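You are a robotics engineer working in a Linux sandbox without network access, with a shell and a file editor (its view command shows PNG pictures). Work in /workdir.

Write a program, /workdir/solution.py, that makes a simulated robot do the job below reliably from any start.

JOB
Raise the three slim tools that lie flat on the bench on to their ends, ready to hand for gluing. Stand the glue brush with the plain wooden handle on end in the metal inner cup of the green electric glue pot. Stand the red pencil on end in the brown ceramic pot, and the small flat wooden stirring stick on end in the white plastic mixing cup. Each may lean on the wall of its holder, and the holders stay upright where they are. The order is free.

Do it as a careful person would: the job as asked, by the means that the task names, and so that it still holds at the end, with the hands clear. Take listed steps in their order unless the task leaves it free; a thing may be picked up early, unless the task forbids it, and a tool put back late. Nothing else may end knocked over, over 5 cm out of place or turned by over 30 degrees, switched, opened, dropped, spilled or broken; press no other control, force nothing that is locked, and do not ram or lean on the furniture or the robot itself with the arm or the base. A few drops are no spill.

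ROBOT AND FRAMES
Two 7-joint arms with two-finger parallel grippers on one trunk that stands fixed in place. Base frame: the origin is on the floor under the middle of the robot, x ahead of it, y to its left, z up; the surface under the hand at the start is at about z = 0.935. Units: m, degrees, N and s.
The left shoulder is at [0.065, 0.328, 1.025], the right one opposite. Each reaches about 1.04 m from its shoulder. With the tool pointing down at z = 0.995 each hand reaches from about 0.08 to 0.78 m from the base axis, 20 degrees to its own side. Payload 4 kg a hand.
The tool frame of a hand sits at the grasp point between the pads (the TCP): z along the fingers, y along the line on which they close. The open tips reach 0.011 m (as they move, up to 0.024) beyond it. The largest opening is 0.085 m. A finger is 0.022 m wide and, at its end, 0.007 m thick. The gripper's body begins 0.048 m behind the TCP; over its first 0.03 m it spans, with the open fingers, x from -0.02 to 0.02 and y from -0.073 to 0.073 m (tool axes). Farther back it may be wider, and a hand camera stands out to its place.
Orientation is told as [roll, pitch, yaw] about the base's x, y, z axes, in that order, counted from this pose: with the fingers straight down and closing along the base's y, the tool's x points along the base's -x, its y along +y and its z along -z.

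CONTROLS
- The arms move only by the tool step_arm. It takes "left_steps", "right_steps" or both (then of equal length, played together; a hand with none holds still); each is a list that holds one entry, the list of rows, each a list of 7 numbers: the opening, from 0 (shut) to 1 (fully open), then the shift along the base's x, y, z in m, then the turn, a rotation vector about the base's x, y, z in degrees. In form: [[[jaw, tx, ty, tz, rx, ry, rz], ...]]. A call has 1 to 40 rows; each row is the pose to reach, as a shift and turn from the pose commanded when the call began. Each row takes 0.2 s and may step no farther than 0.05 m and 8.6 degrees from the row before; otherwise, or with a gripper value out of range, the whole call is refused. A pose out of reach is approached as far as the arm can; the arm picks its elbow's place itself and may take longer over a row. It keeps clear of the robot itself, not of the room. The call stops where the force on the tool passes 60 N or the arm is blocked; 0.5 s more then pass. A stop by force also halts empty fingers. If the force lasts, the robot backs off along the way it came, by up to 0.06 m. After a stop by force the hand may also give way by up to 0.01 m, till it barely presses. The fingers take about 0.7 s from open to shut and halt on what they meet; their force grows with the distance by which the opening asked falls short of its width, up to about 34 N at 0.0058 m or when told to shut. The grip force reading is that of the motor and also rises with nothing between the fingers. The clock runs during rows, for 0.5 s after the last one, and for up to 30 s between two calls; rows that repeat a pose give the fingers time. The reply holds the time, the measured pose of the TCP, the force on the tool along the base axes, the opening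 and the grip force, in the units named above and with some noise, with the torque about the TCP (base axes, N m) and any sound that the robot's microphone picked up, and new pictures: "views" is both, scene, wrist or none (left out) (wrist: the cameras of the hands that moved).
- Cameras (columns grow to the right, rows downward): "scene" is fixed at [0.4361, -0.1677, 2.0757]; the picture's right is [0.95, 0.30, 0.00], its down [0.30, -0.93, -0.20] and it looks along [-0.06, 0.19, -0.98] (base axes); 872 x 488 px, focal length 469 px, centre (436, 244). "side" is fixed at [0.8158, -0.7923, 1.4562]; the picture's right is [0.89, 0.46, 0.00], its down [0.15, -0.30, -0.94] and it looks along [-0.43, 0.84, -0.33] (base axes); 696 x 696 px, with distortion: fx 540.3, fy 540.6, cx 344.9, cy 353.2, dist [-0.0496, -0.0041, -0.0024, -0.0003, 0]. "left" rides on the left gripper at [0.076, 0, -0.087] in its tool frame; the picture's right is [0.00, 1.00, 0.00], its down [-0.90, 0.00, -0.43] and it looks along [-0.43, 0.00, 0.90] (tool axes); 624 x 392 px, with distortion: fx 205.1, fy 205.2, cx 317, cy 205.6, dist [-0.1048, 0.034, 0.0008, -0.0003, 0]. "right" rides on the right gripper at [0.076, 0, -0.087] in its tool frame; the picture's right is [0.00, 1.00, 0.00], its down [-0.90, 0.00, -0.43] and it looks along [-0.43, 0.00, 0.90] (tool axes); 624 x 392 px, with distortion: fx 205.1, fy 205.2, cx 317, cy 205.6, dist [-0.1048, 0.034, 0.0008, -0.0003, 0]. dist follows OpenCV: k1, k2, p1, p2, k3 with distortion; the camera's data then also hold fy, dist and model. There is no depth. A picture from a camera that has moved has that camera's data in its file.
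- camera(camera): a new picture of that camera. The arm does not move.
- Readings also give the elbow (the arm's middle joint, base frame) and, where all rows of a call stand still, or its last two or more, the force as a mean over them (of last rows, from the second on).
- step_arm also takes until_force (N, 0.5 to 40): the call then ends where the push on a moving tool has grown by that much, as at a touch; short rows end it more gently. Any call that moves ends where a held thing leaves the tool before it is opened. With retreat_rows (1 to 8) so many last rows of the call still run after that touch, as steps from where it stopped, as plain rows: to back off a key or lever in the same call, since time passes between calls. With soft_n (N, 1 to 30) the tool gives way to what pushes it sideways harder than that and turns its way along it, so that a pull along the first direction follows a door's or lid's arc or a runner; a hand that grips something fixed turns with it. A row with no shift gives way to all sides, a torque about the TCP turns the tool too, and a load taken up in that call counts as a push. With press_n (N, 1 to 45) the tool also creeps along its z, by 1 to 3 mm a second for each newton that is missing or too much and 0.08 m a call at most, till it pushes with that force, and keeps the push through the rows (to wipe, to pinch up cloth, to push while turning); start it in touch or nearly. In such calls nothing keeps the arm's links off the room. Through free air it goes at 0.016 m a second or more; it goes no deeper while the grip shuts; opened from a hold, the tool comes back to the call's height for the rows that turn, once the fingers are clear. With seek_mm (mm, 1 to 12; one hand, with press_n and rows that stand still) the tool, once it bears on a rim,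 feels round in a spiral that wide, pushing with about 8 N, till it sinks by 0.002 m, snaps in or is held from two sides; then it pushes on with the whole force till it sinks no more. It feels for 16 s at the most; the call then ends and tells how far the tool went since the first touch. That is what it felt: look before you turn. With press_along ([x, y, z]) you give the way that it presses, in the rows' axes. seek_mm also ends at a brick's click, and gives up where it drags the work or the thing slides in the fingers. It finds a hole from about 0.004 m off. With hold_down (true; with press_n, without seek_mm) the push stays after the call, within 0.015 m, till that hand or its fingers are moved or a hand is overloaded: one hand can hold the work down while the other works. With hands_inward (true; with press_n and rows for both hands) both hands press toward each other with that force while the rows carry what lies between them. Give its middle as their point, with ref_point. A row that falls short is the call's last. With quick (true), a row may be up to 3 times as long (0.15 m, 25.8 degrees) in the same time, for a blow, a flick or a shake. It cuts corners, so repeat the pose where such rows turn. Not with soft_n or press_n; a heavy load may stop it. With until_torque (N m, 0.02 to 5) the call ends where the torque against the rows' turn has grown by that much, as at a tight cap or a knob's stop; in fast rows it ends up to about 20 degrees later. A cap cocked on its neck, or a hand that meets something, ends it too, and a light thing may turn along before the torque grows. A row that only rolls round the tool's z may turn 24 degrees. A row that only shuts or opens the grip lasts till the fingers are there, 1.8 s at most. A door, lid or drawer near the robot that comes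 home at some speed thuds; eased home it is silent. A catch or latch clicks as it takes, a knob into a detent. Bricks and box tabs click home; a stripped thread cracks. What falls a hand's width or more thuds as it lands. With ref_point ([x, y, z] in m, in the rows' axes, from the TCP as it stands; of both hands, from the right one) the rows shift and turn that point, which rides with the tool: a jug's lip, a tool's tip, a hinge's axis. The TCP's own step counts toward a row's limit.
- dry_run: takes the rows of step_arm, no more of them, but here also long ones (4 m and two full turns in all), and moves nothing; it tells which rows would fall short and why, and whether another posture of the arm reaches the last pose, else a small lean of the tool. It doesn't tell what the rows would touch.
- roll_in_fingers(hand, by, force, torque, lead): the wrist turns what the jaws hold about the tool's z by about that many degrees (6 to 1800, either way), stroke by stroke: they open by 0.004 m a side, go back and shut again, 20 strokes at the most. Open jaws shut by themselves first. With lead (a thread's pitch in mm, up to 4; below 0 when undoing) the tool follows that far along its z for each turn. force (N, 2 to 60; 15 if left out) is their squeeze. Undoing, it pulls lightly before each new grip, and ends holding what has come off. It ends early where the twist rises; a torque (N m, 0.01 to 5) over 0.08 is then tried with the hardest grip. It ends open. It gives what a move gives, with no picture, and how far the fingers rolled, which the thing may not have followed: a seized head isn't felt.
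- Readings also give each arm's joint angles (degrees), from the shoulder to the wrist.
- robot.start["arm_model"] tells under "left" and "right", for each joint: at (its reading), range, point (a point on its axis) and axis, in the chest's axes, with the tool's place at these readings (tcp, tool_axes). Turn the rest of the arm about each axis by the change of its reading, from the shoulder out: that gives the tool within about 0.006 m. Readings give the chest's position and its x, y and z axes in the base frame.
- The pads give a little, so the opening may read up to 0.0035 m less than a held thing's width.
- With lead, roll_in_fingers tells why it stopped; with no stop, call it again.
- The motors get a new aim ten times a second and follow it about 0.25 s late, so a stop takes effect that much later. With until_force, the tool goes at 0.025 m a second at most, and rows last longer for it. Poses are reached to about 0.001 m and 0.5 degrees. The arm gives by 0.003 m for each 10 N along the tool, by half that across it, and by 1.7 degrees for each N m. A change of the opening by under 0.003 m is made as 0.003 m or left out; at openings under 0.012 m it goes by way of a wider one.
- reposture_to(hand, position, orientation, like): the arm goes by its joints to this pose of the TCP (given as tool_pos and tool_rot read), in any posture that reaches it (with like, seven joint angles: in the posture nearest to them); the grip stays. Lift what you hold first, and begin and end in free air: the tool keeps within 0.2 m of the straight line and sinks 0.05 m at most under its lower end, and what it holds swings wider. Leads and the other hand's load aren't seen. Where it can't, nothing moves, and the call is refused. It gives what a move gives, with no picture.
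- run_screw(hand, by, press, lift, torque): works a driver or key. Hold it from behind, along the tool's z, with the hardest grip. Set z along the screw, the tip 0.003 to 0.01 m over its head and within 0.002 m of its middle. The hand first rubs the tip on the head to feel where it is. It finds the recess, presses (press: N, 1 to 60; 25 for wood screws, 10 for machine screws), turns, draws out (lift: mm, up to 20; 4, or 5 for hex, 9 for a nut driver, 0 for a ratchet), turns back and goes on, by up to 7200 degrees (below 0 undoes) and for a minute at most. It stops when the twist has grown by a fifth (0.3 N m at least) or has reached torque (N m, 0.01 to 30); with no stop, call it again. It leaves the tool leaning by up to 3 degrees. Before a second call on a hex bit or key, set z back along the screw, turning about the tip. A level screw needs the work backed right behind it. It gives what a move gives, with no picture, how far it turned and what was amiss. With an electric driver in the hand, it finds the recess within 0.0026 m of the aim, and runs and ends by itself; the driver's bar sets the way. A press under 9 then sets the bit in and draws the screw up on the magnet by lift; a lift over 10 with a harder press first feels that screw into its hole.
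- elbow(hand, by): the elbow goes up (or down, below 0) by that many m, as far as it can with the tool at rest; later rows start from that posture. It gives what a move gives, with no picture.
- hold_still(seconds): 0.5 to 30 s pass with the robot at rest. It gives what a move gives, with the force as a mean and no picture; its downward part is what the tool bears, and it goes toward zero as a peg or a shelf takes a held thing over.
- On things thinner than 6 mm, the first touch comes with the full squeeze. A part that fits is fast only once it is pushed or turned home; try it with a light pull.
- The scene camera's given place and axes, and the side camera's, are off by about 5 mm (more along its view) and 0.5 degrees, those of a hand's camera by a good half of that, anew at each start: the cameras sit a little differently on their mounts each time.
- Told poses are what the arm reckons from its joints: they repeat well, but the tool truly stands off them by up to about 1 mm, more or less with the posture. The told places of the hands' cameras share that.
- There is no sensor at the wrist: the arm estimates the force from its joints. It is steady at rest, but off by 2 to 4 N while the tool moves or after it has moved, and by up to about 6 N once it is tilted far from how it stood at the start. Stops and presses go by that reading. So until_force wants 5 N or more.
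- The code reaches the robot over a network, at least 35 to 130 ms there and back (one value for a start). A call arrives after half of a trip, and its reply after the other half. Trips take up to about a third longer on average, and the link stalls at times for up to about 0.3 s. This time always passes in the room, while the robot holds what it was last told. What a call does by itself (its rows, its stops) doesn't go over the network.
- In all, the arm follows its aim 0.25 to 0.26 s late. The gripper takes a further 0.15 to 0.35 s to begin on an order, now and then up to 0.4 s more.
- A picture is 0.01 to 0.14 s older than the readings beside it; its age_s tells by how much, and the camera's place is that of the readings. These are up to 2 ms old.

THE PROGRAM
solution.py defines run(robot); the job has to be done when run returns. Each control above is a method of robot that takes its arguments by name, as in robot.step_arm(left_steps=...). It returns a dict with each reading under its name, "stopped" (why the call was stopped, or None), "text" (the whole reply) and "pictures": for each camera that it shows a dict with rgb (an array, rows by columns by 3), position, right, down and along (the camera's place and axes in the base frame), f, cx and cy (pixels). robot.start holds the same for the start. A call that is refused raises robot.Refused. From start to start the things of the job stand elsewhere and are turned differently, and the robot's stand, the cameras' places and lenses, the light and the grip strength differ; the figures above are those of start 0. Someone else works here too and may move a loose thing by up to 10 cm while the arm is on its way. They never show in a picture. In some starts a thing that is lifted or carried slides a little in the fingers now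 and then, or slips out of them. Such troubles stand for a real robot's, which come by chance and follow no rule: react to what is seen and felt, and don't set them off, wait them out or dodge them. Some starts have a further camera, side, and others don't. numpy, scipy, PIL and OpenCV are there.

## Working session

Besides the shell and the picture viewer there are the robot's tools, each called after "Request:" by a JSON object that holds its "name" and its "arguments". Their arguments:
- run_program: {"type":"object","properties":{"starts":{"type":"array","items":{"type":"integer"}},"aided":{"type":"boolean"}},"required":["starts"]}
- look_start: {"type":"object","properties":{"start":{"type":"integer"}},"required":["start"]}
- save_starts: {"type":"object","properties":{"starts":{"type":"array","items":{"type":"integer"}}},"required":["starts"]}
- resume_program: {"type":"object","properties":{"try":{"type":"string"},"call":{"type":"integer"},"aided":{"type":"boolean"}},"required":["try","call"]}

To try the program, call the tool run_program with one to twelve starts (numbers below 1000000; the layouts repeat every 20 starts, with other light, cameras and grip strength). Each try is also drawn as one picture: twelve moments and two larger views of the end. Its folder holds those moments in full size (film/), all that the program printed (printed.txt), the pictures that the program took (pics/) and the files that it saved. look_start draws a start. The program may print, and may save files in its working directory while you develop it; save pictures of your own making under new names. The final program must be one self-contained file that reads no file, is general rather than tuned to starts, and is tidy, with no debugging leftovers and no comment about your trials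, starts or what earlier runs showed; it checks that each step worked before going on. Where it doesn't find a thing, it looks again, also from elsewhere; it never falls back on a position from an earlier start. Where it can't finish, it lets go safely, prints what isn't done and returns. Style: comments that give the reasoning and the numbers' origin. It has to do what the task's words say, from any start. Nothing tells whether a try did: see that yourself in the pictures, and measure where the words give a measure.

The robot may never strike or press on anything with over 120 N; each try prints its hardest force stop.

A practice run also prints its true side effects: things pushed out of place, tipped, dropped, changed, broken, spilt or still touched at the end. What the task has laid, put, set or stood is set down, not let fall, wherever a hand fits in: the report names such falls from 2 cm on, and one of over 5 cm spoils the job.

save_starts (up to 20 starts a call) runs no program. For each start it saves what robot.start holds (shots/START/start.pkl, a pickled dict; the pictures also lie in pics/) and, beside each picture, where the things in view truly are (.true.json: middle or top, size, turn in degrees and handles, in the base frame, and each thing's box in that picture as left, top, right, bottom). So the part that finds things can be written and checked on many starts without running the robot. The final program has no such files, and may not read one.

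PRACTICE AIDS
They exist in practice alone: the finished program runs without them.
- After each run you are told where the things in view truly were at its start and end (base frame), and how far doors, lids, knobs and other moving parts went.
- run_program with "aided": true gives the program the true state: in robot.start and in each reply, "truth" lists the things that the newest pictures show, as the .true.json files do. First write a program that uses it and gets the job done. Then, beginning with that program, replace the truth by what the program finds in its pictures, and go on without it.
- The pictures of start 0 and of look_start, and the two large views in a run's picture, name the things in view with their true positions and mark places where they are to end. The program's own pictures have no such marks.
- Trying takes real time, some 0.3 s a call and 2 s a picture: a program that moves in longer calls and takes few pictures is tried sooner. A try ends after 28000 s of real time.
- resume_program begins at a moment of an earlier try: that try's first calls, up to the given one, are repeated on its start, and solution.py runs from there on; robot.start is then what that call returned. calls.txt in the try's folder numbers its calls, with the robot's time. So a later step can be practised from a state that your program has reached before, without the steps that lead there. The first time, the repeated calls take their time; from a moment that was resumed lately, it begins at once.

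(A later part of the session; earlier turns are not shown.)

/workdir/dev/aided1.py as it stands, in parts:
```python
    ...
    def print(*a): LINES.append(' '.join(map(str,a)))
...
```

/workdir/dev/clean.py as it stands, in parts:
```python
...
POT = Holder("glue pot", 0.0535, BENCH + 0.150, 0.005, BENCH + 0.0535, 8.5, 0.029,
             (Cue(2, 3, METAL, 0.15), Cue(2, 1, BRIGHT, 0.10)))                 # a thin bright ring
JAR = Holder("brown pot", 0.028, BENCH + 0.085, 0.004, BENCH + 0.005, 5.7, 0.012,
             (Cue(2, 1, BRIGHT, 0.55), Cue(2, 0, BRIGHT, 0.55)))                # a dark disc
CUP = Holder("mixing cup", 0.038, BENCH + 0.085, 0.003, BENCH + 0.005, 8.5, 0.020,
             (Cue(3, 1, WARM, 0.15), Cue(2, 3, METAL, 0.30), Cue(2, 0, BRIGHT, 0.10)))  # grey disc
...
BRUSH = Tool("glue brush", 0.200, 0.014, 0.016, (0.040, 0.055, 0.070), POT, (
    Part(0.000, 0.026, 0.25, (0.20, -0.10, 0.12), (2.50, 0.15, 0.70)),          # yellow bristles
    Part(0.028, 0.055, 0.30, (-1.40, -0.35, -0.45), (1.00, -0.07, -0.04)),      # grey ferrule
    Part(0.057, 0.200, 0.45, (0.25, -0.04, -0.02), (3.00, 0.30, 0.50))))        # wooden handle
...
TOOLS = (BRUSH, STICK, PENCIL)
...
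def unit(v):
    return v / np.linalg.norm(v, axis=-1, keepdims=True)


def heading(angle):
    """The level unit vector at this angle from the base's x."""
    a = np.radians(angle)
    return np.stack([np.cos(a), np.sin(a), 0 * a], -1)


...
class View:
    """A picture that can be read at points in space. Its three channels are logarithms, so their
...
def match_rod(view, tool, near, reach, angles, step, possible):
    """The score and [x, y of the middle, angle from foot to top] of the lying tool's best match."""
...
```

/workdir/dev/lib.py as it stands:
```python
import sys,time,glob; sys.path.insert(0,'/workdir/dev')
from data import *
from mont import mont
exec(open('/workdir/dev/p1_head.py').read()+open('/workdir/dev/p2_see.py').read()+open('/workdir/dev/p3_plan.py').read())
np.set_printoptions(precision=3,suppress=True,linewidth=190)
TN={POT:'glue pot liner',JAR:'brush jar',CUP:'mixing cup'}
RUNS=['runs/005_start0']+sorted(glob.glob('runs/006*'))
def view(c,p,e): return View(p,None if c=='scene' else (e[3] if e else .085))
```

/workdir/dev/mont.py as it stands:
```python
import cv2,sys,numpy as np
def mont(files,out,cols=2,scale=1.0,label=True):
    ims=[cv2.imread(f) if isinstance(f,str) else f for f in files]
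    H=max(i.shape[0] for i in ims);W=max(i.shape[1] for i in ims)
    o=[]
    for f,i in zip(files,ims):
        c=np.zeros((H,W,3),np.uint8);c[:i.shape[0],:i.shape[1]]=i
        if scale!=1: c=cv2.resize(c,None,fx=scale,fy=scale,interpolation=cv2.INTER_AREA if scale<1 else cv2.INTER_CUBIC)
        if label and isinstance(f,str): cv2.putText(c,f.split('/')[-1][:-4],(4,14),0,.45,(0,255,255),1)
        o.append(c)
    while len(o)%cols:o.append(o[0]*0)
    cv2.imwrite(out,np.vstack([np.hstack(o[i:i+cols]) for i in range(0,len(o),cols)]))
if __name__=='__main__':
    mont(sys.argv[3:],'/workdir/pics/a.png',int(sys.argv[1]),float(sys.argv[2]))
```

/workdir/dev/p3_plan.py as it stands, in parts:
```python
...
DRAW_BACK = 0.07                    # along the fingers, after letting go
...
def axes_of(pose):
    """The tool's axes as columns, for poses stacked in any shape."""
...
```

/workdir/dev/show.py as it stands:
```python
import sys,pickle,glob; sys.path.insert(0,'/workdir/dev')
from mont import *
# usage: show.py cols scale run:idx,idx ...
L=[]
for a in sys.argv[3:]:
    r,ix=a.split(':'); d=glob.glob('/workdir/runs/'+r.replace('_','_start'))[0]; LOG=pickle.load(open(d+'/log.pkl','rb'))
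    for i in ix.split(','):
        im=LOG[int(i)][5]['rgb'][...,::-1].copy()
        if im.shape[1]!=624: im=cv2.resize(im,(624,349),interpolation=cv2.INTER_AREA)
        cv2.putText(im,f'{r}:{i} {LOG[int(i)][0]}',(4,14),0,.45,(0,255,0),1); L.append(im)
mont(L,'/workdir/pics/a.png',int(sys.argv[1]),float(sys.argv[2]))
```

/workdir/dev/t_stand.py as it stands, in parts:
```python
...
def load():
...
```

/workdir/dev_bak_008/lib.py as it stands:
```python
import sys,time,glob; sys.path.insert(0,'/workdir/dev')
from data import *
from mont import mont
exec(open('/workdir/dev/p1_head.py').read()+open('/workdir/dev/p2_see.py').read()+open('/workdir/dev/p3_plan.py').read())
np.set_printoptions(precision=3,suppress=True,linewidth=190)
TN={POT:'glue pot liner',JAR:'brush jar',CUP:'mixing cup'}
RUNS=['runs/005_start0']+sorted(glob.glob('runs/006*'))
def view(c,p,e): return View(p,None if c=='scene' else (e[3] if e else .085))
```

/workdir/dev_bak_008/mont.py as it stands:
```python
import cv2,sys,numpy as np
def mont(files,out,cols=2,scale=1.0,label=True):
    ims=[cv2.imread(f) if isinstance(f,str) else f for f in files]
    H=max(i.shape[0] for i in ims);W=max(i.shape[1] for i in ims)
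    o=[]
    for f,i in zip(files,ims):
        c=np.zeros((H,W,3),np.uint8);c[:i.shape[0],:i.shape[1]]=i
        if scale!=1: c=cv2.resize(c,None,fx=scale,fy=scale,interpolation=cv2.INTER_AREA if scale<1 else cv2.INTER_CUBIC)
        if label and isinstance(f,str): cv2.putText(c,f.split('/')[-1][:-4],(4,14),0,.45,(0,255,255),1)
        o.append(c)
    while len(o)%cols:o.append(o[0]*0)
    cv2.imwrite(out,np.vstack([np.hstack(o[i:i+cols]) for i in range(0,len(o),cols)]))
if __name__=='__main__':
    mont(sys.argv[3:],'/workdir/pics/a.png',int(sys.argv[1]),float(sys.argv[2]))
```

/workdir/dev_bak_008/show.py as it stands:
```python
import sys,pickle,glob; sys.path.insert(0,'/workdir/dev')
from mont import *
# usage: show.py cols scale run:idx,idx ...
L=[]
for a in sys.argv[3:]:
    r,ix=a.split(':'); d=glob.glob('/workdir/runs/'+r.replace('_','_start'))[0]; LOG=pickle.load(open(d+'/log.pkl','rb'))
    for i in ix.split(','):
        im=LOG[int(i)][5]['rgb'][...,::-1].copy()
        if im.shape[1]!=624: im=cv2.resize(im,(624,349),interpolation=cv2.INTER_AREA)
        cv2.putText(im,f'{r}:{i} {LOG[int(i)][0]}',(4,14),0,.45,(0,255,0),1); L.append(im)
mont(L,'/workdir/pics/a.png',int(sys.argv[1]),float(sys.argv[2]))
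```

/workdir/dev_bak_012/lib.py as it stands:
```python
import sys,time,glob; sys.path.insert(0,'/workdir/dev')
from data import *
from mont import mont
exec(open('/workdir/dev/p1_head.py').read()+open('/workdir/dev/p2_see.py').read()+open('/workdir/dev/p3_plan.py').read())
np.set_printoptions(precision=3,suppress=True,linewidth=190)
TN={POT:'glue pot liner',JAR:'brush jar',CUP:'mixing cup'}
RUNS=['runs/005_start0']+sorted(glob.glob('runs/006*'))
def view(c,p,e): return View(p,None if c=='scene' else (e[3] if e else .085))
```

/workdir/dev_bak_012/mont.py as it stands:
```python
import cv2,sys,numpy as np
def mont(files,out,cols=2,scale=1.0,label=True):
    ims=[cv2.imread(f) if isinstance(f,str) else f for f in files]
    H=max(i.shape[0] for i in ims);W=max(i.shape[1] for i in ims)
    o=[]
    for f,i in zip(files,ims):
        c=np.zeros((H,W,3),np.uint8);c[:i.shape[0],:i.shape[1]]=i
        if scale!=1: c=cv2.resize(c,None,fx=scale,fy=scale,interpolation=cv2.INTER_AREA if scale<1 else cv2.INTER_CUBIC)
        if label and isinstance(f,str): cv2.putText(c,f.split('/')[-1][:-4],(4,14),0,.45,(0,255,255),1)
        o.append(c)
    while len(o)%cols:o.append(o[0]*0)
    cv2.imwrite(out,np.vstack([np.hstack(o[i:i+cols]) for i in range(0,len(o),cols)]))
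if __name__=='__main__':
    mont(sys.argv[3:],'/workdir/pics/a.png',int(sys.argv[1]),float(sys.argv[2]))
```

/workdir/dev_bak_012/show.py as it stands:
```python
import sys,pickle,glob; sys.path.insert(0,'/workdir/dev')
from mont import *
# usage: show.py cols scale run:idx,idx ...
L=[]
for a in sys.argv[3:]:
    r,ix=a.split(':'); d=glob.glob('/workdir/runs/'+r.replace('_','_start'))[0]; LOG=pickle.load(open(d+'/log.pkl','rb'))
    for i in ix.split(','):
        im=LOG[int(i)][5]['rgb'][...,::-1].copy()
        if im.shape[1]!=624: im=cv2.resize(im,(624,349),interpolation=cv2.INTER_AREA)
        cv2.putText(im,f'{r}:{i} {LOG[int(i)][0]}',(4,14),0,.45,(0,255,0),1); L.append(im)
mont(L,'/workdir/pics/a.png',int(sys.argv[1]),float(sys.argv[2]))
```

```bash
cd /workdir; awk '$1<160' runs/014_start20/lines.txt | grep -v "survey/overview" | cut -c1-170; echo; awk '$1>70 && $1<125' runs/014_start21/lines.txt | cut -c1-170
```

```text
   0.0 == glue brush
  16.9    match 1 survey/locate/scan/find glue pot 0.77 [0.775 0.151] err 1
  20.0    match 2 survey/locate/scan/find mixing cup 0.97 [0.438 0.021] err 1
  20.0    match 2 survey/locate/scan/find glue brush 0.37 [  0.417   0.151 197.101] err 105
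  20.0    match 2 survey/locate/scan/find stirring stick 0.42 [  0.372   0.157 178.104] err 7
  20.0    match 2 survey/locate/scan/find pencil 0.83 [  0.393  -0.205 213.   ] err 2
  28.9    match 3 survey/locate/scan/find brown pot 1.00 [ 0.424 -0.321] err 4
  28.9    match 3 survey/locate/scan/find pencil 0.81 [  0.394  -0.202 212.241] err 5
  40.4  reposture fetch/hover left [-105.0, 28.0, -119.0, 84.0, 26.0, 108.0, 45.0]
  43.5  plan glue brush left (False, 15, 0.04) [-120.0, 17.0, -156.0, 118.0, 18.0, 66.0, -42.0] [('left', 14, np.float64(22.1)), ('right', 0, -1)]
  43.5    match 4 fetch/scan/find mixing cup 0.43 [0.441 0.015] err 5
  43.5    match 4 fetch/scan/find glue brush 0.93 [  0.354   0.232 179.946] err 4
  43.5    match 4 fetch/scan/find stirring stick 0.90 [0.371 0.148 2.684] err 3
  49.4    match 5 fetch/still_there/find glue brush 0.78 [  0.354   0.234 178.677] err 4
  55.7  fetched
  61.7    inhand stand/bring [37.8 -1.1 29.6] nominal [39.8 -0.  29.9] op 0.0133 tilt 33
  61.7    match 6 stand/bring/find glue pot 0.71 [0.775 0.153] err 3
  61.7    inhand stand/glimpse/scene [37.8 -1.1 29.6] nominal [39.8 -0.  29.9] op 0.0133 tilt 33
  61.7    match 7 stand/glimpse glue pot 0.00 [0.745 0.191] err 51
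  64.4    inhand stand/glimpse/scene [38.9 -1.6 29.3] nominal [39.8 -0.  29.9] op 0.0133 tilt 8
  64.4    match 8 stand/glimpse glue pot 0.46 [0.774 0.147] err 3
  71.0 !!HOLDER SHIFT glue pot liner [0.775, 0.15, 1.056] [0.774, 0.154, 1.058] 3
  71.0    inhand stand/glimpse/scene [38.6 -0.7 29.6] nominal [39.8 -0.  29.9] op 0.0133 tilt 8
  71.0    match 9 stand/glimpse glue pot 0.58 [0.774 0.151] err 2
  75.0  stood None
  75.0    standing 10 glue brush 1.00 two -1.00 true 43 [0.986, 1.144]
  78.0    standing 11 glue brush 1.00 two 0.84 true 43 [0.986, 1.144]
  78.0 == stirring stick
  90.1  plan stirring stick right (True, 30, 0.034) [70.0, 26.0, -11.0, 79.0, 36.0, 72.0, -87.0] [('left', 19, np.float64(5.1)), ('right', 27, np.float64(4.9))]
  90.1    match 13 fetch/scan/find mixing cup 0.59 [0.441 0.017] err 3
  90.1    match 13 fetch/scan/find stirring stick 0.94 [0.365 0.151 1.722] err 4
  95.7    match 14 fetch/still_there/find stirring stick 0.84 [0.393 0.154 2.476] err 24
  99.9    match 15 fetch/scan/find mixing cup 0.62 [0.441 0.017] err 4
  99.9    match 15 fetch/scan/find stirring stick 0.92 [0.366 0.153 4.133] err 4
 103.1  plan stirring stick right (True, 30, 0.034) [71.0, 25.0, -10.0, 79.0, 36.0, 71.0, -86.0] [('left', 20, np.float64(5.3)), ('right', 27, np.float64(4.2))]
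 103.1    match 16 fetch/scan/find mixing cup 0.61 [0.441 0.017] err 4
 103.1    match 16 fetch/scan/find stirring stick 0.93 [0.366 0.151 1.668] err 4
 108.7    match 17 fetch/still_there/find stirring stick 0.83 [0.393 0.154 2.296] err 25
 113.0    match 18 fetch/scan/find mixing cup 0.63 [0.441 0.017] err 4
 113.0    match 18 fetch/scan/find stirring stick 0.92 [0.367 0.153 4.177] err 4
 116.0  plan stirring stick right (True, 30, 0.034) [70.0, 26.0, -11.0, 79.0, 36.0, 72.0, -86.0] [('left', 20, np.float64(5.3)), ('right', 27, np.float64(4.2))]
 116.0    match 19 fetch/scan/find mixing cup 0.57 [0.442 0.017] err 4
 116.0    match 19 fetch/scan/find stirring stick 0.92 [0.365 0.152 1.721] err 4
 121.0    match 20 fetch/still_there/find stirring stick 0.82 [0.394 0.154 2.55 ] err 25
 125.2    match 21 fetch/scan/find mixing cup 0.66 [0.441 0.017] err 4
 125.2    match 21 fetch/scan/find stirring stick 0.93 [0.367 0.153 4.087] err 4
 128.5  plan stirring stick right (True, 30, 0.034) [71.0, 25.0, -10.0, 79.0, 36.0, 71.0, -86.0] [('left', 20, np.float64(5.3)), ('right', 27, np.float64(4.2))]
 128.5    match 22 fetch/scan/find mixing cup 0.59 [0.441 0.017] err 3
 128.5    match 22 fetch/scan/find stirring stick 0.93 [0.365 0.151 1.66 ] err 4
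 134.1    match 23 fetch/still_there/find stirring stick 0.83 [0.393 0.153 2.795] err 24
 138.3    match 24 fetch/scan/find mixing cup 0.60 [0.442 0.017] err 4
 138.3    match 24 fetch/scan/find stirring stick 0.92 [0.366 0.152 1.555] err 4
 141.8  plan stirring stick right (True, 30, 0.034) [71.0, 26.0, -10.0, 78.0, 36.0, 73.0, -88.0] [('left', 19, np.float64(5.9)), ('right', 27, np.float64(4.5))]
 141.8    match 25 fetch/scan/find mixing cup 0.64 [0.442 0.017] err 4
 141.8    match 25 fetch/scan/find stirring stick 0.91 [0.365 0.152 1.788] err 4
 146.9    match 26 fetch/still_there/find stirring stick 0.83 [0.394 0.154 2.066] err 26
 153.5    match 27 fetch/scan/find mixing cup 0.65 [0.441 0.017] err 4
 153.5    match 27 fetch/scan/find stirring stick 0.91 [0.366 0.153 4.592] err 5
 153.5 !!PRINT Setback with the stirring stick: it can't be gripped.
 155.9 == pencil

  73.0    inhand stand/glimpse/scene [39.2  0.3 30.2] nominal [39.8 -0.  29.9] op 0.0131 tilt 8
  73.0    match 9 stand/glimpse glue pot 0.73 [0.73  0.141] err 11
  77.0  stood None
  77.0    standing 10 glue brush 1.00 two -1.00 true 8 [0.988, 1.189]
  79.8    standing 11 glue brush 1.00 two 1.00 true 8 [0.988, 1.189]
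  79.8 == stirring stick
  87.1  reposture survey/make_way left [-105.0, 28.0, -119.0, 84.0, 26.0, 108.0, -135.0]
  87.1    match 12 survey/overview/find glue pot 0.85 [0.729 0.141] err 10
  87.1    match 12 survey/overview/find mixing cup 1.00 [0.271 0.098] err 7
  87.1    match 12 survey/overview/find brown pot 1.00 [ 0.281 -0.21 ] err 5
  87.1    match 12 survey/overview/find stirring stick 0.91 [ 0.341 -0.065 25.768] err 7
  87.1    match 12 survey/overview/find pencil 0.29 [  0.493   0.587 305.082] err 977
  94.9  plan stirring stick right (True, 30, 0.034) [7.0, -16.0, -40.0, 120.0, 0.0, 44.0, -21.0] [('left', 52, np.float64(12.8)), ('right', 28, np.float64(5.4))]
  94.9    match 13 fetch/scan/find mixing cup 0.62 [0.269 0.1  ] err 5
  94.9    match 13 fetch/scan/find brown pot 0.40 [ 0.213 -0.102] err 123
  94.9    match 13 fetch/scan/find stirring stick 0.97 [ 0.342 -0.06  26.547] err 4
 100.1    match 14 fetch/still_there/find stirring stick 0.95 [ 0.342 -0.058 26.636] err 3
 106.5  fetched
 110.3    inhand stand/bring [26.3 -1.  41.7] nominal [27.9 -0.  43.6] op 0.012 tilt 72
 110.3    match 15 stand/bring/find mixing cup 0.34 [0.268 0.1  ] err 3
 110.3    inhand stand/bring/overview/scene [26.3 -1.  41.7] nominal [27.9 -0.  43.6] op 0.012 tilt 72
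 110.3    match 16 stand/bring/overview/find mixing cup 0.74 [0.271 0.098] err 7
 111.8    inhand stand/bring [26.3 -1.1 41.5] nominal [27.9 -0.  43.6] op 0.012 tilt 72
 111.8    match 17 stand/bring/find mixing cup 0.33 [0.266 0.1  ] err 3
 111.8    inhand stand/bring/overview/scene [26.3 -1.1 41.5] nominal [27.9 -0.  43.6] op 0.012 tilt 72
 111.8    match 18 stand/bring/overview/find mixing cup 0.74 [0.271 0.098] err 7
 113.2    inhand stand/bring [26.3 -1.1 41.5] nominal [27.9 -0.  43.6] op 0.012 tilt 72
 113.2    match 19 stand/bring/find mixing cup 0.34 [0.266 0.1  ] err 3
 113.2    inhand stand/bring/overview/scene [26.3 -1.1 41.5] nominal [27.9 -0.  43.6] op 0.012 tilt 72
 113.2    match 20 stand/bring/overview/find mixing cup 0.74 [0.271 0.098] err 7
 113.2 !!PRINT Setback with the stirring stick: it can't be brought to the mixing cup.
```

```bash
cd /workdir; for s in 20 21 23 25 26 27 28 29 30 31 32 33; do echo "# $s"; grep "standing" runs/014_start$s/lines.txt | awk '{k=$4; if($4=="glue"||$4=="stirring"){printf "%s:%s %s/%s | ", $3,substr($4,1,1),$6,$8} else printf "%s:p %s/%s | ",$3,$5,$7}'; echo; done
```

```text
# 20
10:g 1.00/-1.00 | 11:g 1.00/0.84 | 38:p 0.92/-1.00 | 39:p 1.00/0.92 | 41:p 0.50/-1.00 | 42:p 1.00/0.22 | 43:p 1.00/0.99 | 51:s 1.00/-1.00 | 52:s 1.00/1.00 | 54:p 0.50/-1.00 | 55:p 1.00/0.22 | 56:p 1.00/1.00 | 
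# 21
10:g 1.00/-1.00 | 11:g 1.00/1.00 | 28:p 1.00/-1.00 | 29:p 0.00/0.00 | 30:p 1.00/0.92 | 33:s 0.71/-1.00 | 34:s 0.93/0.71 | 35:s 0.92/0.71 | 36:s 0.46/0.71 | 43:s 1.00/-1.00 | 44:s 1.00/1.00 | 
# 23
19:p 0.92/-1.00 | 20:p 0.46/0.37 | 21:p 0.92/0.83 | 24:g 0.68/-1.00 | 25:g 0.69/0.64 | 26:g 0.66/0.65 | 27:g 0.59/0.65 | 34:g 1.00/-1.00 | 35:g 1.00/1.00 | 37:s 0.72/-1.00 | 38:s 0.52/0.42 | 39:s 0.73/0.44 | 40:s 0.71/0.57 | 47:s 1.00/-1.00 | 48:s 1.00/1.00 | 
# 25
10:g 1.00/-1.00 | 11:g 1.00/1.00 | 20:s 1.00/-1.00 | 21:s 1.00/0.99 | 29:p 0.97/-1.00 | 30:p 0.07/0.07 | 31:p 1.00/0.92 | 33:p 1.00/-1.00 | 34:p 0.34/0.00 | 35:p 0.98/0.83 | 
# 26
10:g 1.00/-1.00 | 11:g 1.00/1.00 | 22:s 1.00/-1.00 | 23:s 1.00/1.00 | 31:p 0.92/-1.00 | 32:p 0.21/0.21 | 33:p 1.00/0.83 | 35:p 0.80/-1.00 | 36:p 0.22/0.00 | 37:p 0.83/0.75 | 38:p 0.39/0.75 | 40:p 0.90/-1.00 | 41:p 0.52/0.07 | 42:p 0.33/0.07 | 43:p 1.00/0.83 | 45:p 0.92/-1.00 | 46:p 0.67/0.43 | 47:p 0.25/0.43 | 48:p 0.93/0.83 | 
# 27
9:g 0.99/-1.00 | 10:g 1.00/0.96 | 19:s 1.00/-1.00 | 20:s 1.00/1.00 | 28:p 1.00/-1.00 | 29:p 0.00/0.00 | 30:p 1.00/0.97 | 
# 28
10:g 1.00/-1.00 | 11:g 1.00/1.00 | 19:s 1.00/-1.00 | 20:s 1.00/1.00 | 29:p 0.92/-1.00 | 30:p 0.89/0.67 | 31:p 0.84/0.81 | 33:p 0.89/-1.00 | 34:p 0.87/0.24 | 35:p 1.00/0.68 | 36:p 0.71/0.69 | 38:p 0.92/-1.00 | 39:p 0.96/0.30 | 40:p 1.00/0.95 | 42:p 0.91/-1.00 | 43:p 0.97/0.38 | 44:p 1.00/0.93 | 
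# 29
9:g 0.99/-1.00 | 10:g 1.00/0.98 | 23:s 1.00/-1.00 | 24:s 1.00/1.00 | 32:p 1.00/-1.00 | 33:p 0.00/0.00 | 34:p 0.99/0.87 | 
# 30
10:g 1.00/-1.00 | 11:g 1.00/0.97 | 22:s 0.99/-1.00 | 23:s 1.00/0.92 | 31:p 0.92/-1.00 | 32:p 0.50/0.33 | 33:p 0.90/0.82 | 
# 31
9:g 1.00/-1.00 | 10:g 1.00/1.00 | 18:s 1.00/-1.00 | 19:s 1.00/0.98 | 25:p 0.00/-1.00 | 26:p 0.00/0.00 | 27:p 0.00/0.00 | 28:p 0.00/0.00 | 35:p 1.00/-1.00 | 36:p 0.16/0.16 | 37:p 1.00/1.00 | 39:p 1.00/-1.00 | 40:p 1.00/0.98 | 
# 32
10:g 1.00/-1.00 | 11:g 1.00/1.00 | 20:s 0.40/-1.00 | 21:s 0.66/0.34 | 22:s 0.60/0.52 | 23:s 0.30/0.52 | 30:s 1.00/-1.00 | 31:s 0.84/0.50 | 32:s 1.00/0.92 | 34:p 0.00/-1.00 | 35:p 0.00/0.00 | 36:p 0.00/0.00 | 37:p 0.00/0.00 | 44:p 0.92/-1.00 | 45:p 0.82/0.82 | 
# 33
13:g 1.00/-1.00 | 14:g 1.00/1.00 | 22:s 1.00/-1.00 | 23:s 1.00/0.99 | 31:p 1.00/-1.00 | 32:p 1.00/1.00 | 
```

```bash
cd /workdir; python3 dev/show.py 3 0.85 014_20:13,14 014_21:15 014_21:29 014_26:36 014_28:34 014_27:29 014_25:30 014_28:35
```

```text
(no output)
```

View /workdir/pics/a.png

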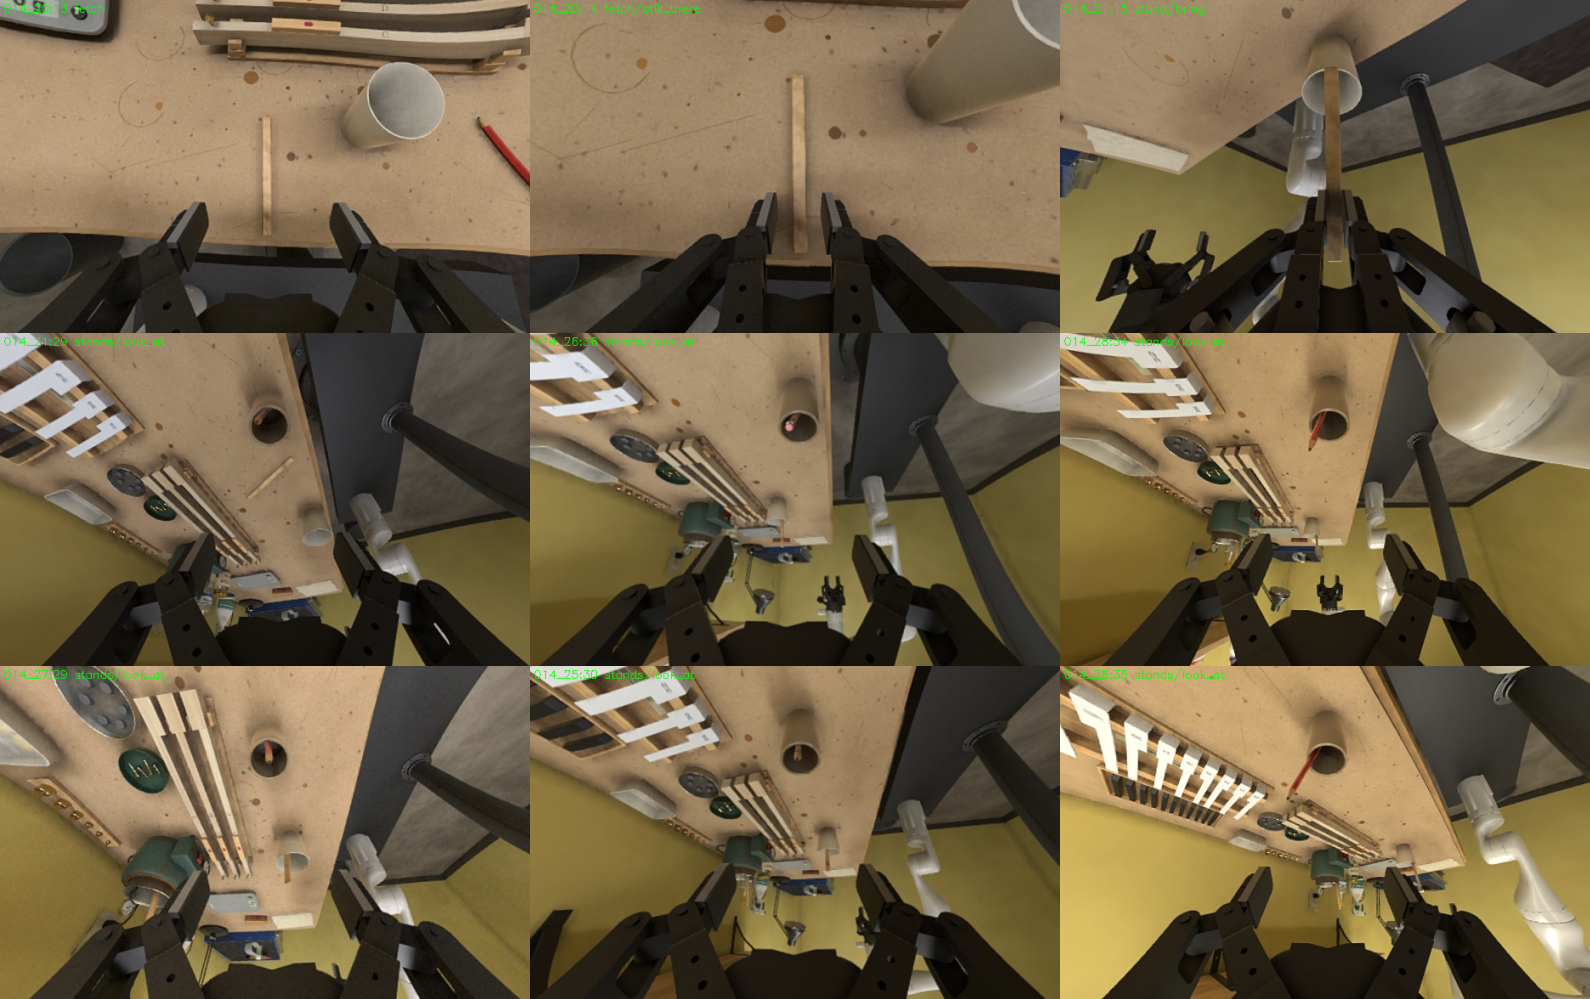

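```bash
cd /workdir; cat > dev/inhand.py <<'E'
import re,sys,glob,numpy as np
for f in sorted(sum([glob.glob(f'/workdir/runs/{a}_start*/lines.txt') for a in sys.argv[1:]],[])):
    tool=None; seq=[]
    def flush():
        if seq and np.abs(np.array(seq)[:,:3]).max()>4.5: print(f.split('/')[-2],tool,' | '.join(' '.join(f'{v:.0f}' for v in s) for s in seq))
        seq.clear()
    for l in open(f):
        if '==' in l: flush(); tool=l.split('==')[1].strip()
        if 'fetched' in l: flush()
        m=re.search(r'inhand \S+ \[(.*?)\] nominal \[(.*?)\] op (\S+) tilt (\S+)',l)
        if m: seq.append([*(np.fromstring(m[1],sep=' ')-np.fromstring(m[2],sep=' ')),float(m[4])])
    flush()
E
python3 dev/inhand.py 012 014; awk '$1>50 && $1<85' runs/014_start32/lines.txt | cut -c1-150
```

```text
012_start13 glue brush -3 1 11 28 | -3 1 9 23
012_start14 stirring stick -9 0 13 72 | -9 -0 12 72 | -8 -1 12 114
012_start18 glue brush -4 -0 2 30 | -5 -0 3 11
012_start18 pencil 10 0 1 43 | 10 0 1 96
012_start22 pencil -4 1 2 60 | -5 0 3 98
014_start23 pencil -5 0 1 43 | -5 0 1 43 | -5 0 1 97 | -4 -1 2 97
014_start25 stirring stick -5 0 -2 57 | -5 1 -2 57 | -5 1 -2 57 | -4 -0 -2 98 | -5 0 -2 98
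014_start26 glue brush -3 0 6 32 | -2 -1 6 32 | -2 -1 6 9 | -1 -0 8 10
014_start28 pencil 13 -0 4 59 | 13 -0 4 59 | 12 -0 3 95 | 12 -1 3 95
014_start31 glue brush -4 0 -2 33 | -4 0 -2 33 | -5 -1 -2 7 | -5 0 -1 8
014_start32 glue brush -6 -1 -2 33 | -6 -1 -2 33 | -6 -1 -1 10 | -4 -1 -1 9
014_start33 glue brush -5 -1 -1 32 | -5 -1 -1 32 | -5 -1 -0 9 | -5 -1 1 11
  54.9    match 5 fetch/still_there/find glue brush 0.80 [  0.355   0.231 180.157] err 5
  61.4  fetched
  68.0    inhand stand/bring [34.1 -0.7 27.8] nominal [39.8 -0.  29.9] op 0.0137 tilt 33
  68.0    match 6 stand/bring/find glue pot 0.81 [0.771 0.151] err 5
  68.0    inhand stand/glimpse/scene [34.1 -0.7 27.8] nominal [39.8 -0.  29.9] op 0.0137 tilt 33
  68.0    match 7 stand/glimpse glue pot 0.40 [0.769 0.146] err 7
  70.5    inhand stand/glimpse/scene [34.2 -1.4 28.8] nominal [39.8 -0.  29.9] op 0.0137 tilt 10
  70.5    match 8 stand/glimpse glue pot 0.00 [0.825 0.209] err 78
  77.2 !!HOLDER SHIFT glue pot liner [0.775, 0.15, 1.056] [0.773, 0.153, 1.058] 2
  77.2    inhand stand/glimpse/scene [35.4 -0.6 28.9] nominal [39.8 -0.  29.9] op 0.0137 tilt 9
  77.2    match 9 stand/glimpse glue pot 0.69 [0.765 0.151] err 8
  81.0  stood None
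  81.0    standing 10 glue brush 1.00 two -1.00 true 43 [0.986, 1.145]
  84.1    standing 11 glue brush 1.00 two 1.00 true 43 [0.986, 1.145]
  84.1 == stirring stick
```

```bash
cd /workdir; cat > dev/t_rel.py <<'E'
from lib import *
import pickle
for d in sorted(sum([glob.glob(f'/workdir/runs/{a}_start*') for a in sys.argv[2:]],[])):
    L=pickle.load(open(d+'/log.pkl','rb'))
    for tool in TOOLS:
        if tool.name[0]!=sys.argv[1] and sys.argv[1]!='a': continue
        ix=[i for i,e in enumerate(L[:-1]) if e[1]==tool.name and e[0].startswith('stand/') and L[i+1][0]=='stands']
        for i in ix:
            T=L[i][6]; T0=L[i-1][6]; hn=TN[tool.holder]; c0=np.array(T0[hn]['centre']); x=T[tool.name]
            pose=L[i+1][3]; A=axes_of(pose); pos=pose[:3]+DRAW_BACK*A[:,2]
            # axis from pinch tilt
            cen=np.array(x['centre']); best=None
            for tilt in (0,15,30):
                ax=A@np.array([-np.cos(np.radians(tilt)),0,-np.sin(np.radians(tilt))])
                e=abs(np.degrees(np.arccos(ax[2]))-tool.holder.lean)
                if best is None or e<best[0]: best=e,ax
            ax=best[1]; foot=cen-ax*tool.length/2; rim=foot+ax*(tool.holder.rim-foot[2])/ax[2]
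            fin=L[i+2][6][tool.name]['tilt']; fin=fin if tool is BRUSH else abs(fin-90)
            print(d[-11:],tool.name[:6],'foot r %.0f h %.0f rim r %.0f'%(1000*np.linalg.norm(foot[:2]-c0[:2]),1000*(foot[2]-tool.holder.floor),1000*np.linalg.norm(rim[:2]-c0[:2])),'lean dir %.0f'%np.degrees(np.arctan2(ax[1],ax[0])),'shift',(1000*(np.array(T[hn]['centre'])-c0)).round(),T[hn]['tilt'],'final',fin)
E
cd dev; python3 t_rel.py a 014 | sort -k2,2 -s
```

```text
014_start20 glue b foot r 32 h 4 rim r 46 lean dir 98 shift [-1.  3.  2.] 3 final 43
014_start21 glue b foot r 27 h 3 rim r 41 lean dir 99 shift [0. 0. 0.] 0 final 8
014_start23 glue b foot r 27 h 3 rim r 41 lean dir 96 shift [0. 0. 0.] 0 final 11
014_start25 glue b foot r 24 h 2 rim r 38 lean dir 101 shift [0. 0. 0.] 0 final 10
014_start26 glue b foot r 25 h 2 rim r 38 lean dir 97 shift [0. 0. 0.] 0 final 11
014_start27 glue b foot r 25 h 1 rim r 39 lean dir -158 shift [0. 0. 0.] 0 final 9
014_start28 glue b foot r 27 h 2 rim r 41 lean dir 140 shift [0. 0. 1.] 0 final 7
014_start29 glue b foot r 29 h 1 rim r 43 lean dir -139 shift [-3.  0.  0.] 0 final 9
014_start30 glue b foot r 27 h 2 rim r 41 lean dir -101 shift [0. 0. 0.] 0 final 9
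014_start31 glue b foot r 31 h 7 rim r 44 lean dir 99 shift [-3.  2.  1.] 1 final 9
014_start32 glue b foot r 33 h 7 rim r 46 lean dir 119 shift [-2.  3.  2.] 2 final 43
014_start33 glue b foot r 32 h 7 rim r 46 lean dir 85 shift [-1.  3.  1.] 0 final 15
014_start20 pencil foot r 12 h -1 rim r 19 lean dir -129 shift [0. 0. 0.] 0 final 1
014_start21 pencil foot r 14 h 2 rim r 22 lean dir -88 shift [0. 0. 1.] 1 final 11
014_start23 pencil foot r 14 h 6 rim r 22 lean dir -88 shift [0. 0. 1.] 0 final 29
014_start25 pencil foot r 15 h 4 rim r 23 lean dir -104 shift [0. 0. 1.] 0 final 26
014_start26 pencil foot r 17 h 3 rim r 24 lean dir -101 shift [ 0. -1.  1.] 1 final 25
014_start27 pencil foot r 14 h 2 rim r 21 lean dir -93 shift [0. 0. 0.] 0 final 6
014_start28 pencil foot r 5 h -1 rim r 13 lean dir -71 shift [0. 0. 0.] 0 final 17
014_start29 pencil foot r 15 h 5 rim r 22 lean dir -99 shift [0. 0. 0.] 0 final 7
014_start30 pencil foot r 18 h 4 rim r 25 lean dir 168 shift [-2.  0.  1.] 2 final 24
014_start31 pencil foot r 17 h 2 rim r 24 lean dir -89 shift [ 0. -1.  1.] 1 final 25
014_start32 pencil foot r 8 h 0 rim r 16 lean dir 121 shift [0. 0. 0.] 0 final 11
014_start33 pencil foot r 13 h 1 rim r 20 lean dir -115 shift [0. 0. 0.] 0 final 6
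014_start20 stirri foot r 20 h 1 rim r 32 lean dir 103 shift [0. 0. 0.] 0 final 9
014_start21 stirri foot r 19 h 4 rim r 31 lean dir 85 shift [0. 0. 0.] 0 final 8
014_start23 stirri foot r 21 h 2 rim r 33 lean dir 99 shift [0. 1. 0.] 0 final 9
014_start25 stirri foot r 27 h 7 rim r 38 lean dir -90 shift [ 0. -7.  0.] 0 final 9
014_start26 stirri foot r 21 h 2 rim r 32 lean dir 99 shift [-1.  1.  0.] 0 final 9
014_start27 stirri foot r 23 h 4 rim r 34 lean dir -69 shift [ 0. -2.  0.] 1 final 9
014_start28 stirri foot r 20 h 4 rim r 31 lean dir 125 shift [0. 0. 0.] 0 final 9
014_start29 stirri foot r 25 h 3 rim r 36 lean dir -110 shift [-1. -4.  0.] 0 final 9
014_start30 stirri foot r 18 h -1 rim r 30 lean dir 108 shift [0. 0. 0.] 0 final 9
014_start31 stirri foot r 22 h -0 rim r 34 lean dir -103 shift [ 0. -1.  0.] 1 final 12
014_start32 stirri foot r 14 h -0 rim r 26 lean dir -65 shift [0. 0. 0.] 0 final 35
014_start33 stirri foot r 21 h 1 rim r 33 lean dir -101 shift [ 0. -1.  0.] 0 final 9
```

```bash
cd /workdir/dev; cat > t_err.py <<'E'
from lib import *
import pickle
R={}
for d in sorted(sum([glob.glob(f'/workdir/runs/{a}_start*') for a in sys.argv[1:]],[])):
    L=pickle.load(open(d+'/log.pkl','rb')); M=pickle.load(open(d+'/matches.pkl','rb'))
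    for h in (POT,CUP,JAR):
        first=None
        for n,name,near,reach,s,p in M:
            if name!=h.name or n is None or s<SURE_[h] if (SURE_:={POT:.44,CUP:.55,JAR:.72}) else 0: continue
            e=p[:2]-np.array(L[n][6][TN[h]]['centre'][:2])
            if L[n][0].startswith('survey/locate') and first is None and np.linalg.norm(L[n][5]['position'][:2]-p[:2])<.2: first=e
            if L[n][0]=='stand/bring' and first is not None:
                away=unit(p[:2]-np.array(L[n][5]['position'][:2])); side=np.array([-away[1],away[0]])
                R.setdefault(h.name,[]).append([first@away,first@side,e@away,e@side]); break
for k,v in R.items():
    v=np.array(v)*1000; print(k,len(v),'mean',v.mean(0),'rms',np.sqrt((v**2).mean(0)),'avg rms',np.sqrt((((v[:,:2]+v[:,2:])/2)**2).mean(0)))
E
python3 t_err.py 012 014
```

```text
glue pot 18 mean [-0.071  0.205 -1.359 -0.492] rms [2.869 2.288 3.532 2.507] avg rms [2.138 1.865]
mixing cup 19 mean [-0.483  0.008 -1.468 -0.551] rms [2.161 2.35  3.09  2.54 ] avg rms [1.898 1.422]
brown pot 18 mean [ 0.62  -0.459 -2.513 -0.828] rms [2.707 2.72  3.85  2.469] avg rms [1.889 1.809]
```

```bash
cd /workdir/dev; cat > /tmp/v.py <<'E'
import sys; sys.path.insert(0,'/workdir/dev')
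from lib import *
import pickle
out=[]
for r,t in [('012_start14','stirring stick'),('014_start25','stirring stick'),('014_start27','stirring stick'),('012_start13','glue brush'),('014_start26','glue brush'),('014_start21','glue brush'),('014_start28','pencil'),('014_start27','pencil'),('014_start30','pencil'),('014_start33','pencil')]:
    L=pickle.load(open(f'/workdir/runs/{r}/log.pkl','rb')); e=[e for e in L if e[1]==t and e[0]=='stand/bring'][-1]
    im=e[5]['rgb'][:330,250:385,::-1].copy(); cv2.putText(im,r[:3]+r[9:],(2,12),0,.4,(0,255,0),1); out.append(im)
cv2.imwrite('/workdir/pics/a.png',cv2.resize(np.hstack(out),None,fx=1.35,fy=1.35,interpolation=cv2.INTER_CUBIC))
E
python3 /tmp/v.py
```

```text
(no output)
```

View /workdir/pics/a.png

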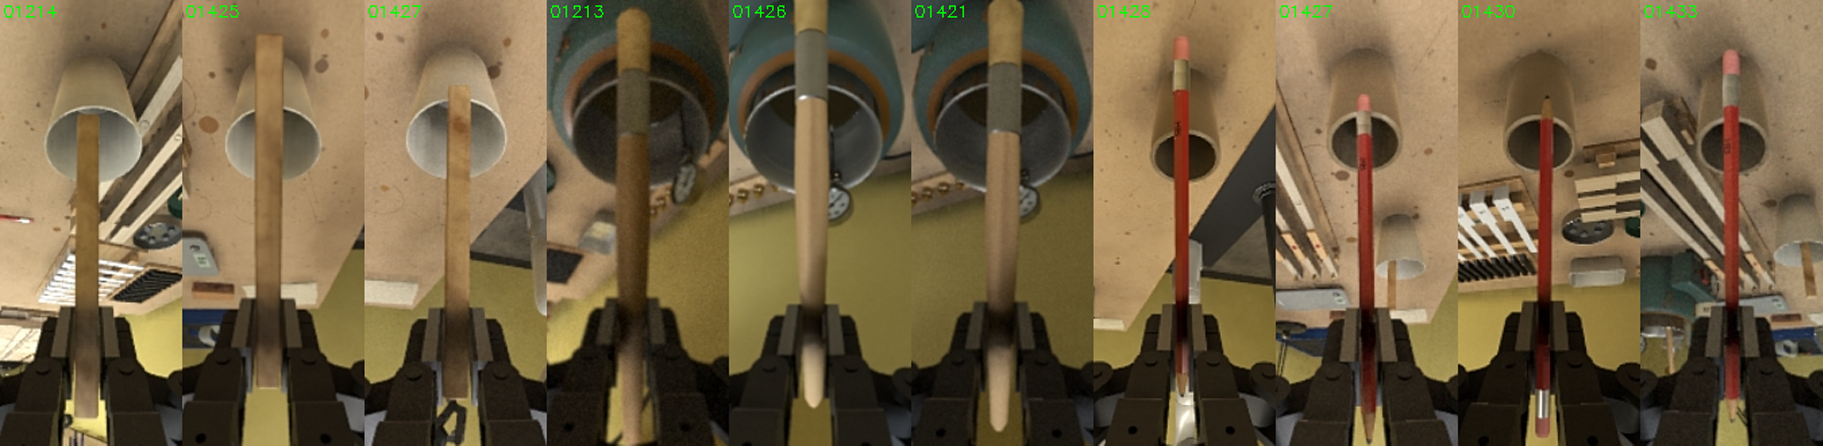

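```bash
cd /workdir/dev; cat > t_still.py <<'E'
from lib import *
import pickle
from multiprocessing import Pool
anyw=lambda p:1.0
def one(d):
    out=[]
    L=pickle.load(open(d+'/log.pkl','rb')); M=pickle.load(open(d+'/matches.pkl','rb'))
    last={}
    for n,name,near,reach,s,p in M:
        if n is None: continue
        tool=[t for t in TOOLS if t.name==name]
        if not tool: continue
        tool=tool[0]; e=L[n]
        if 'still_there' in e[0] and name in last:
            b=last[name]; tr=np.array(e[6][name]['centre']); 
            if tr[2]>.95 or np.linalg.norm(tr[:2]-b[:2])>.02: continue
            v=View(e[5],e[4]); r=[]
            for sh in (0,.03,-.03):
                c=b[:2]+sh*heading(e[3][3]+180)[:2]
                sc,pl=match_rod(v,tool,c,.008,b[2]+np.arange(-5,5.1,.5),.0007,anyw); r.append(sc)
            out.append((name,d[-11:],s,*r))
        elif s>.55 and 'overview' not in e[0]: last[name]=p
    return out
if __name__=='__main__':
    with Pool(2) as P: R=sum(P.map(one,sorted(glob.glob('/workdir/runs/014*')+glob.glob('/workdir/runs/012*'))),[])
    for t in TOOLS:
        a=np.array([r[2:] for r in R if r[0]==t.name]); print(t.name,len(a))
        print(' at',np.sort(a[:,1])[:8]); print(' deficit',np.sort(a[:,0]-a[:,1])[::-1][:10]); print(' exp+30',np.sort(a[:,0]-a[:,2])[:12]); print(' exp-30',np.sort(a[:,0]-a[:,3])[:12])
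E
python3 t_still.py
```

```text
glue brush 26
 at [0.652 0.661 0.723 0.726 0.748 0.763 0.772 0.775]
 deficit [0.01  0.008 0.007 0.005 0.003 0.003 0.003 0.002 0.002 0.001]
 exp+30 [0.235 0.261 0.309 0.332 0.41  0.424 0.432 0.451 0.459 0.461 0.468 0.472]
 exp-30 [0.387 0.399 0.449 0.475 0.514 0.562 0.573 0.588 0.591 0.596 0.598 0.6  ]
stirring stick 29
 at [0.8   0.805 0.805 0.808 0.815 0.837 0.842 0.845]
 deficit [0.029 0.029 0.022 0.017 0.017 0.013 0.002 0.002 0.002 0.001]
 exp+30 [-0.003 -0.003 -0.001 -0.001 -0.001  0.006  0.019  0.043  0.052  0.075  0.114  0.121]
 exp-30 [0.022 0.125 0.139 0.148 0.148 0.151 0.16  0.166 0.167 0.167 0.17  0.172]
pencil 24
 at [0.8   0.846 0.868 0.875 0.894 0.899 0.903 0.908]
 deficit [0.044 0.003 0.003 0.002 0.001 0.001 0.001 0.    0.    0.   ]
 exp+30 [-0.015  0.099  0.19   0.209  0.215  0.216  0.221  0.227  0.229  0.231  0.235  0.236]
 exp-30 [0.043 0.152 0.179 0.18  0.182 0.184 0.202 0.21  0.211 0.213 0.218 0.221]
```

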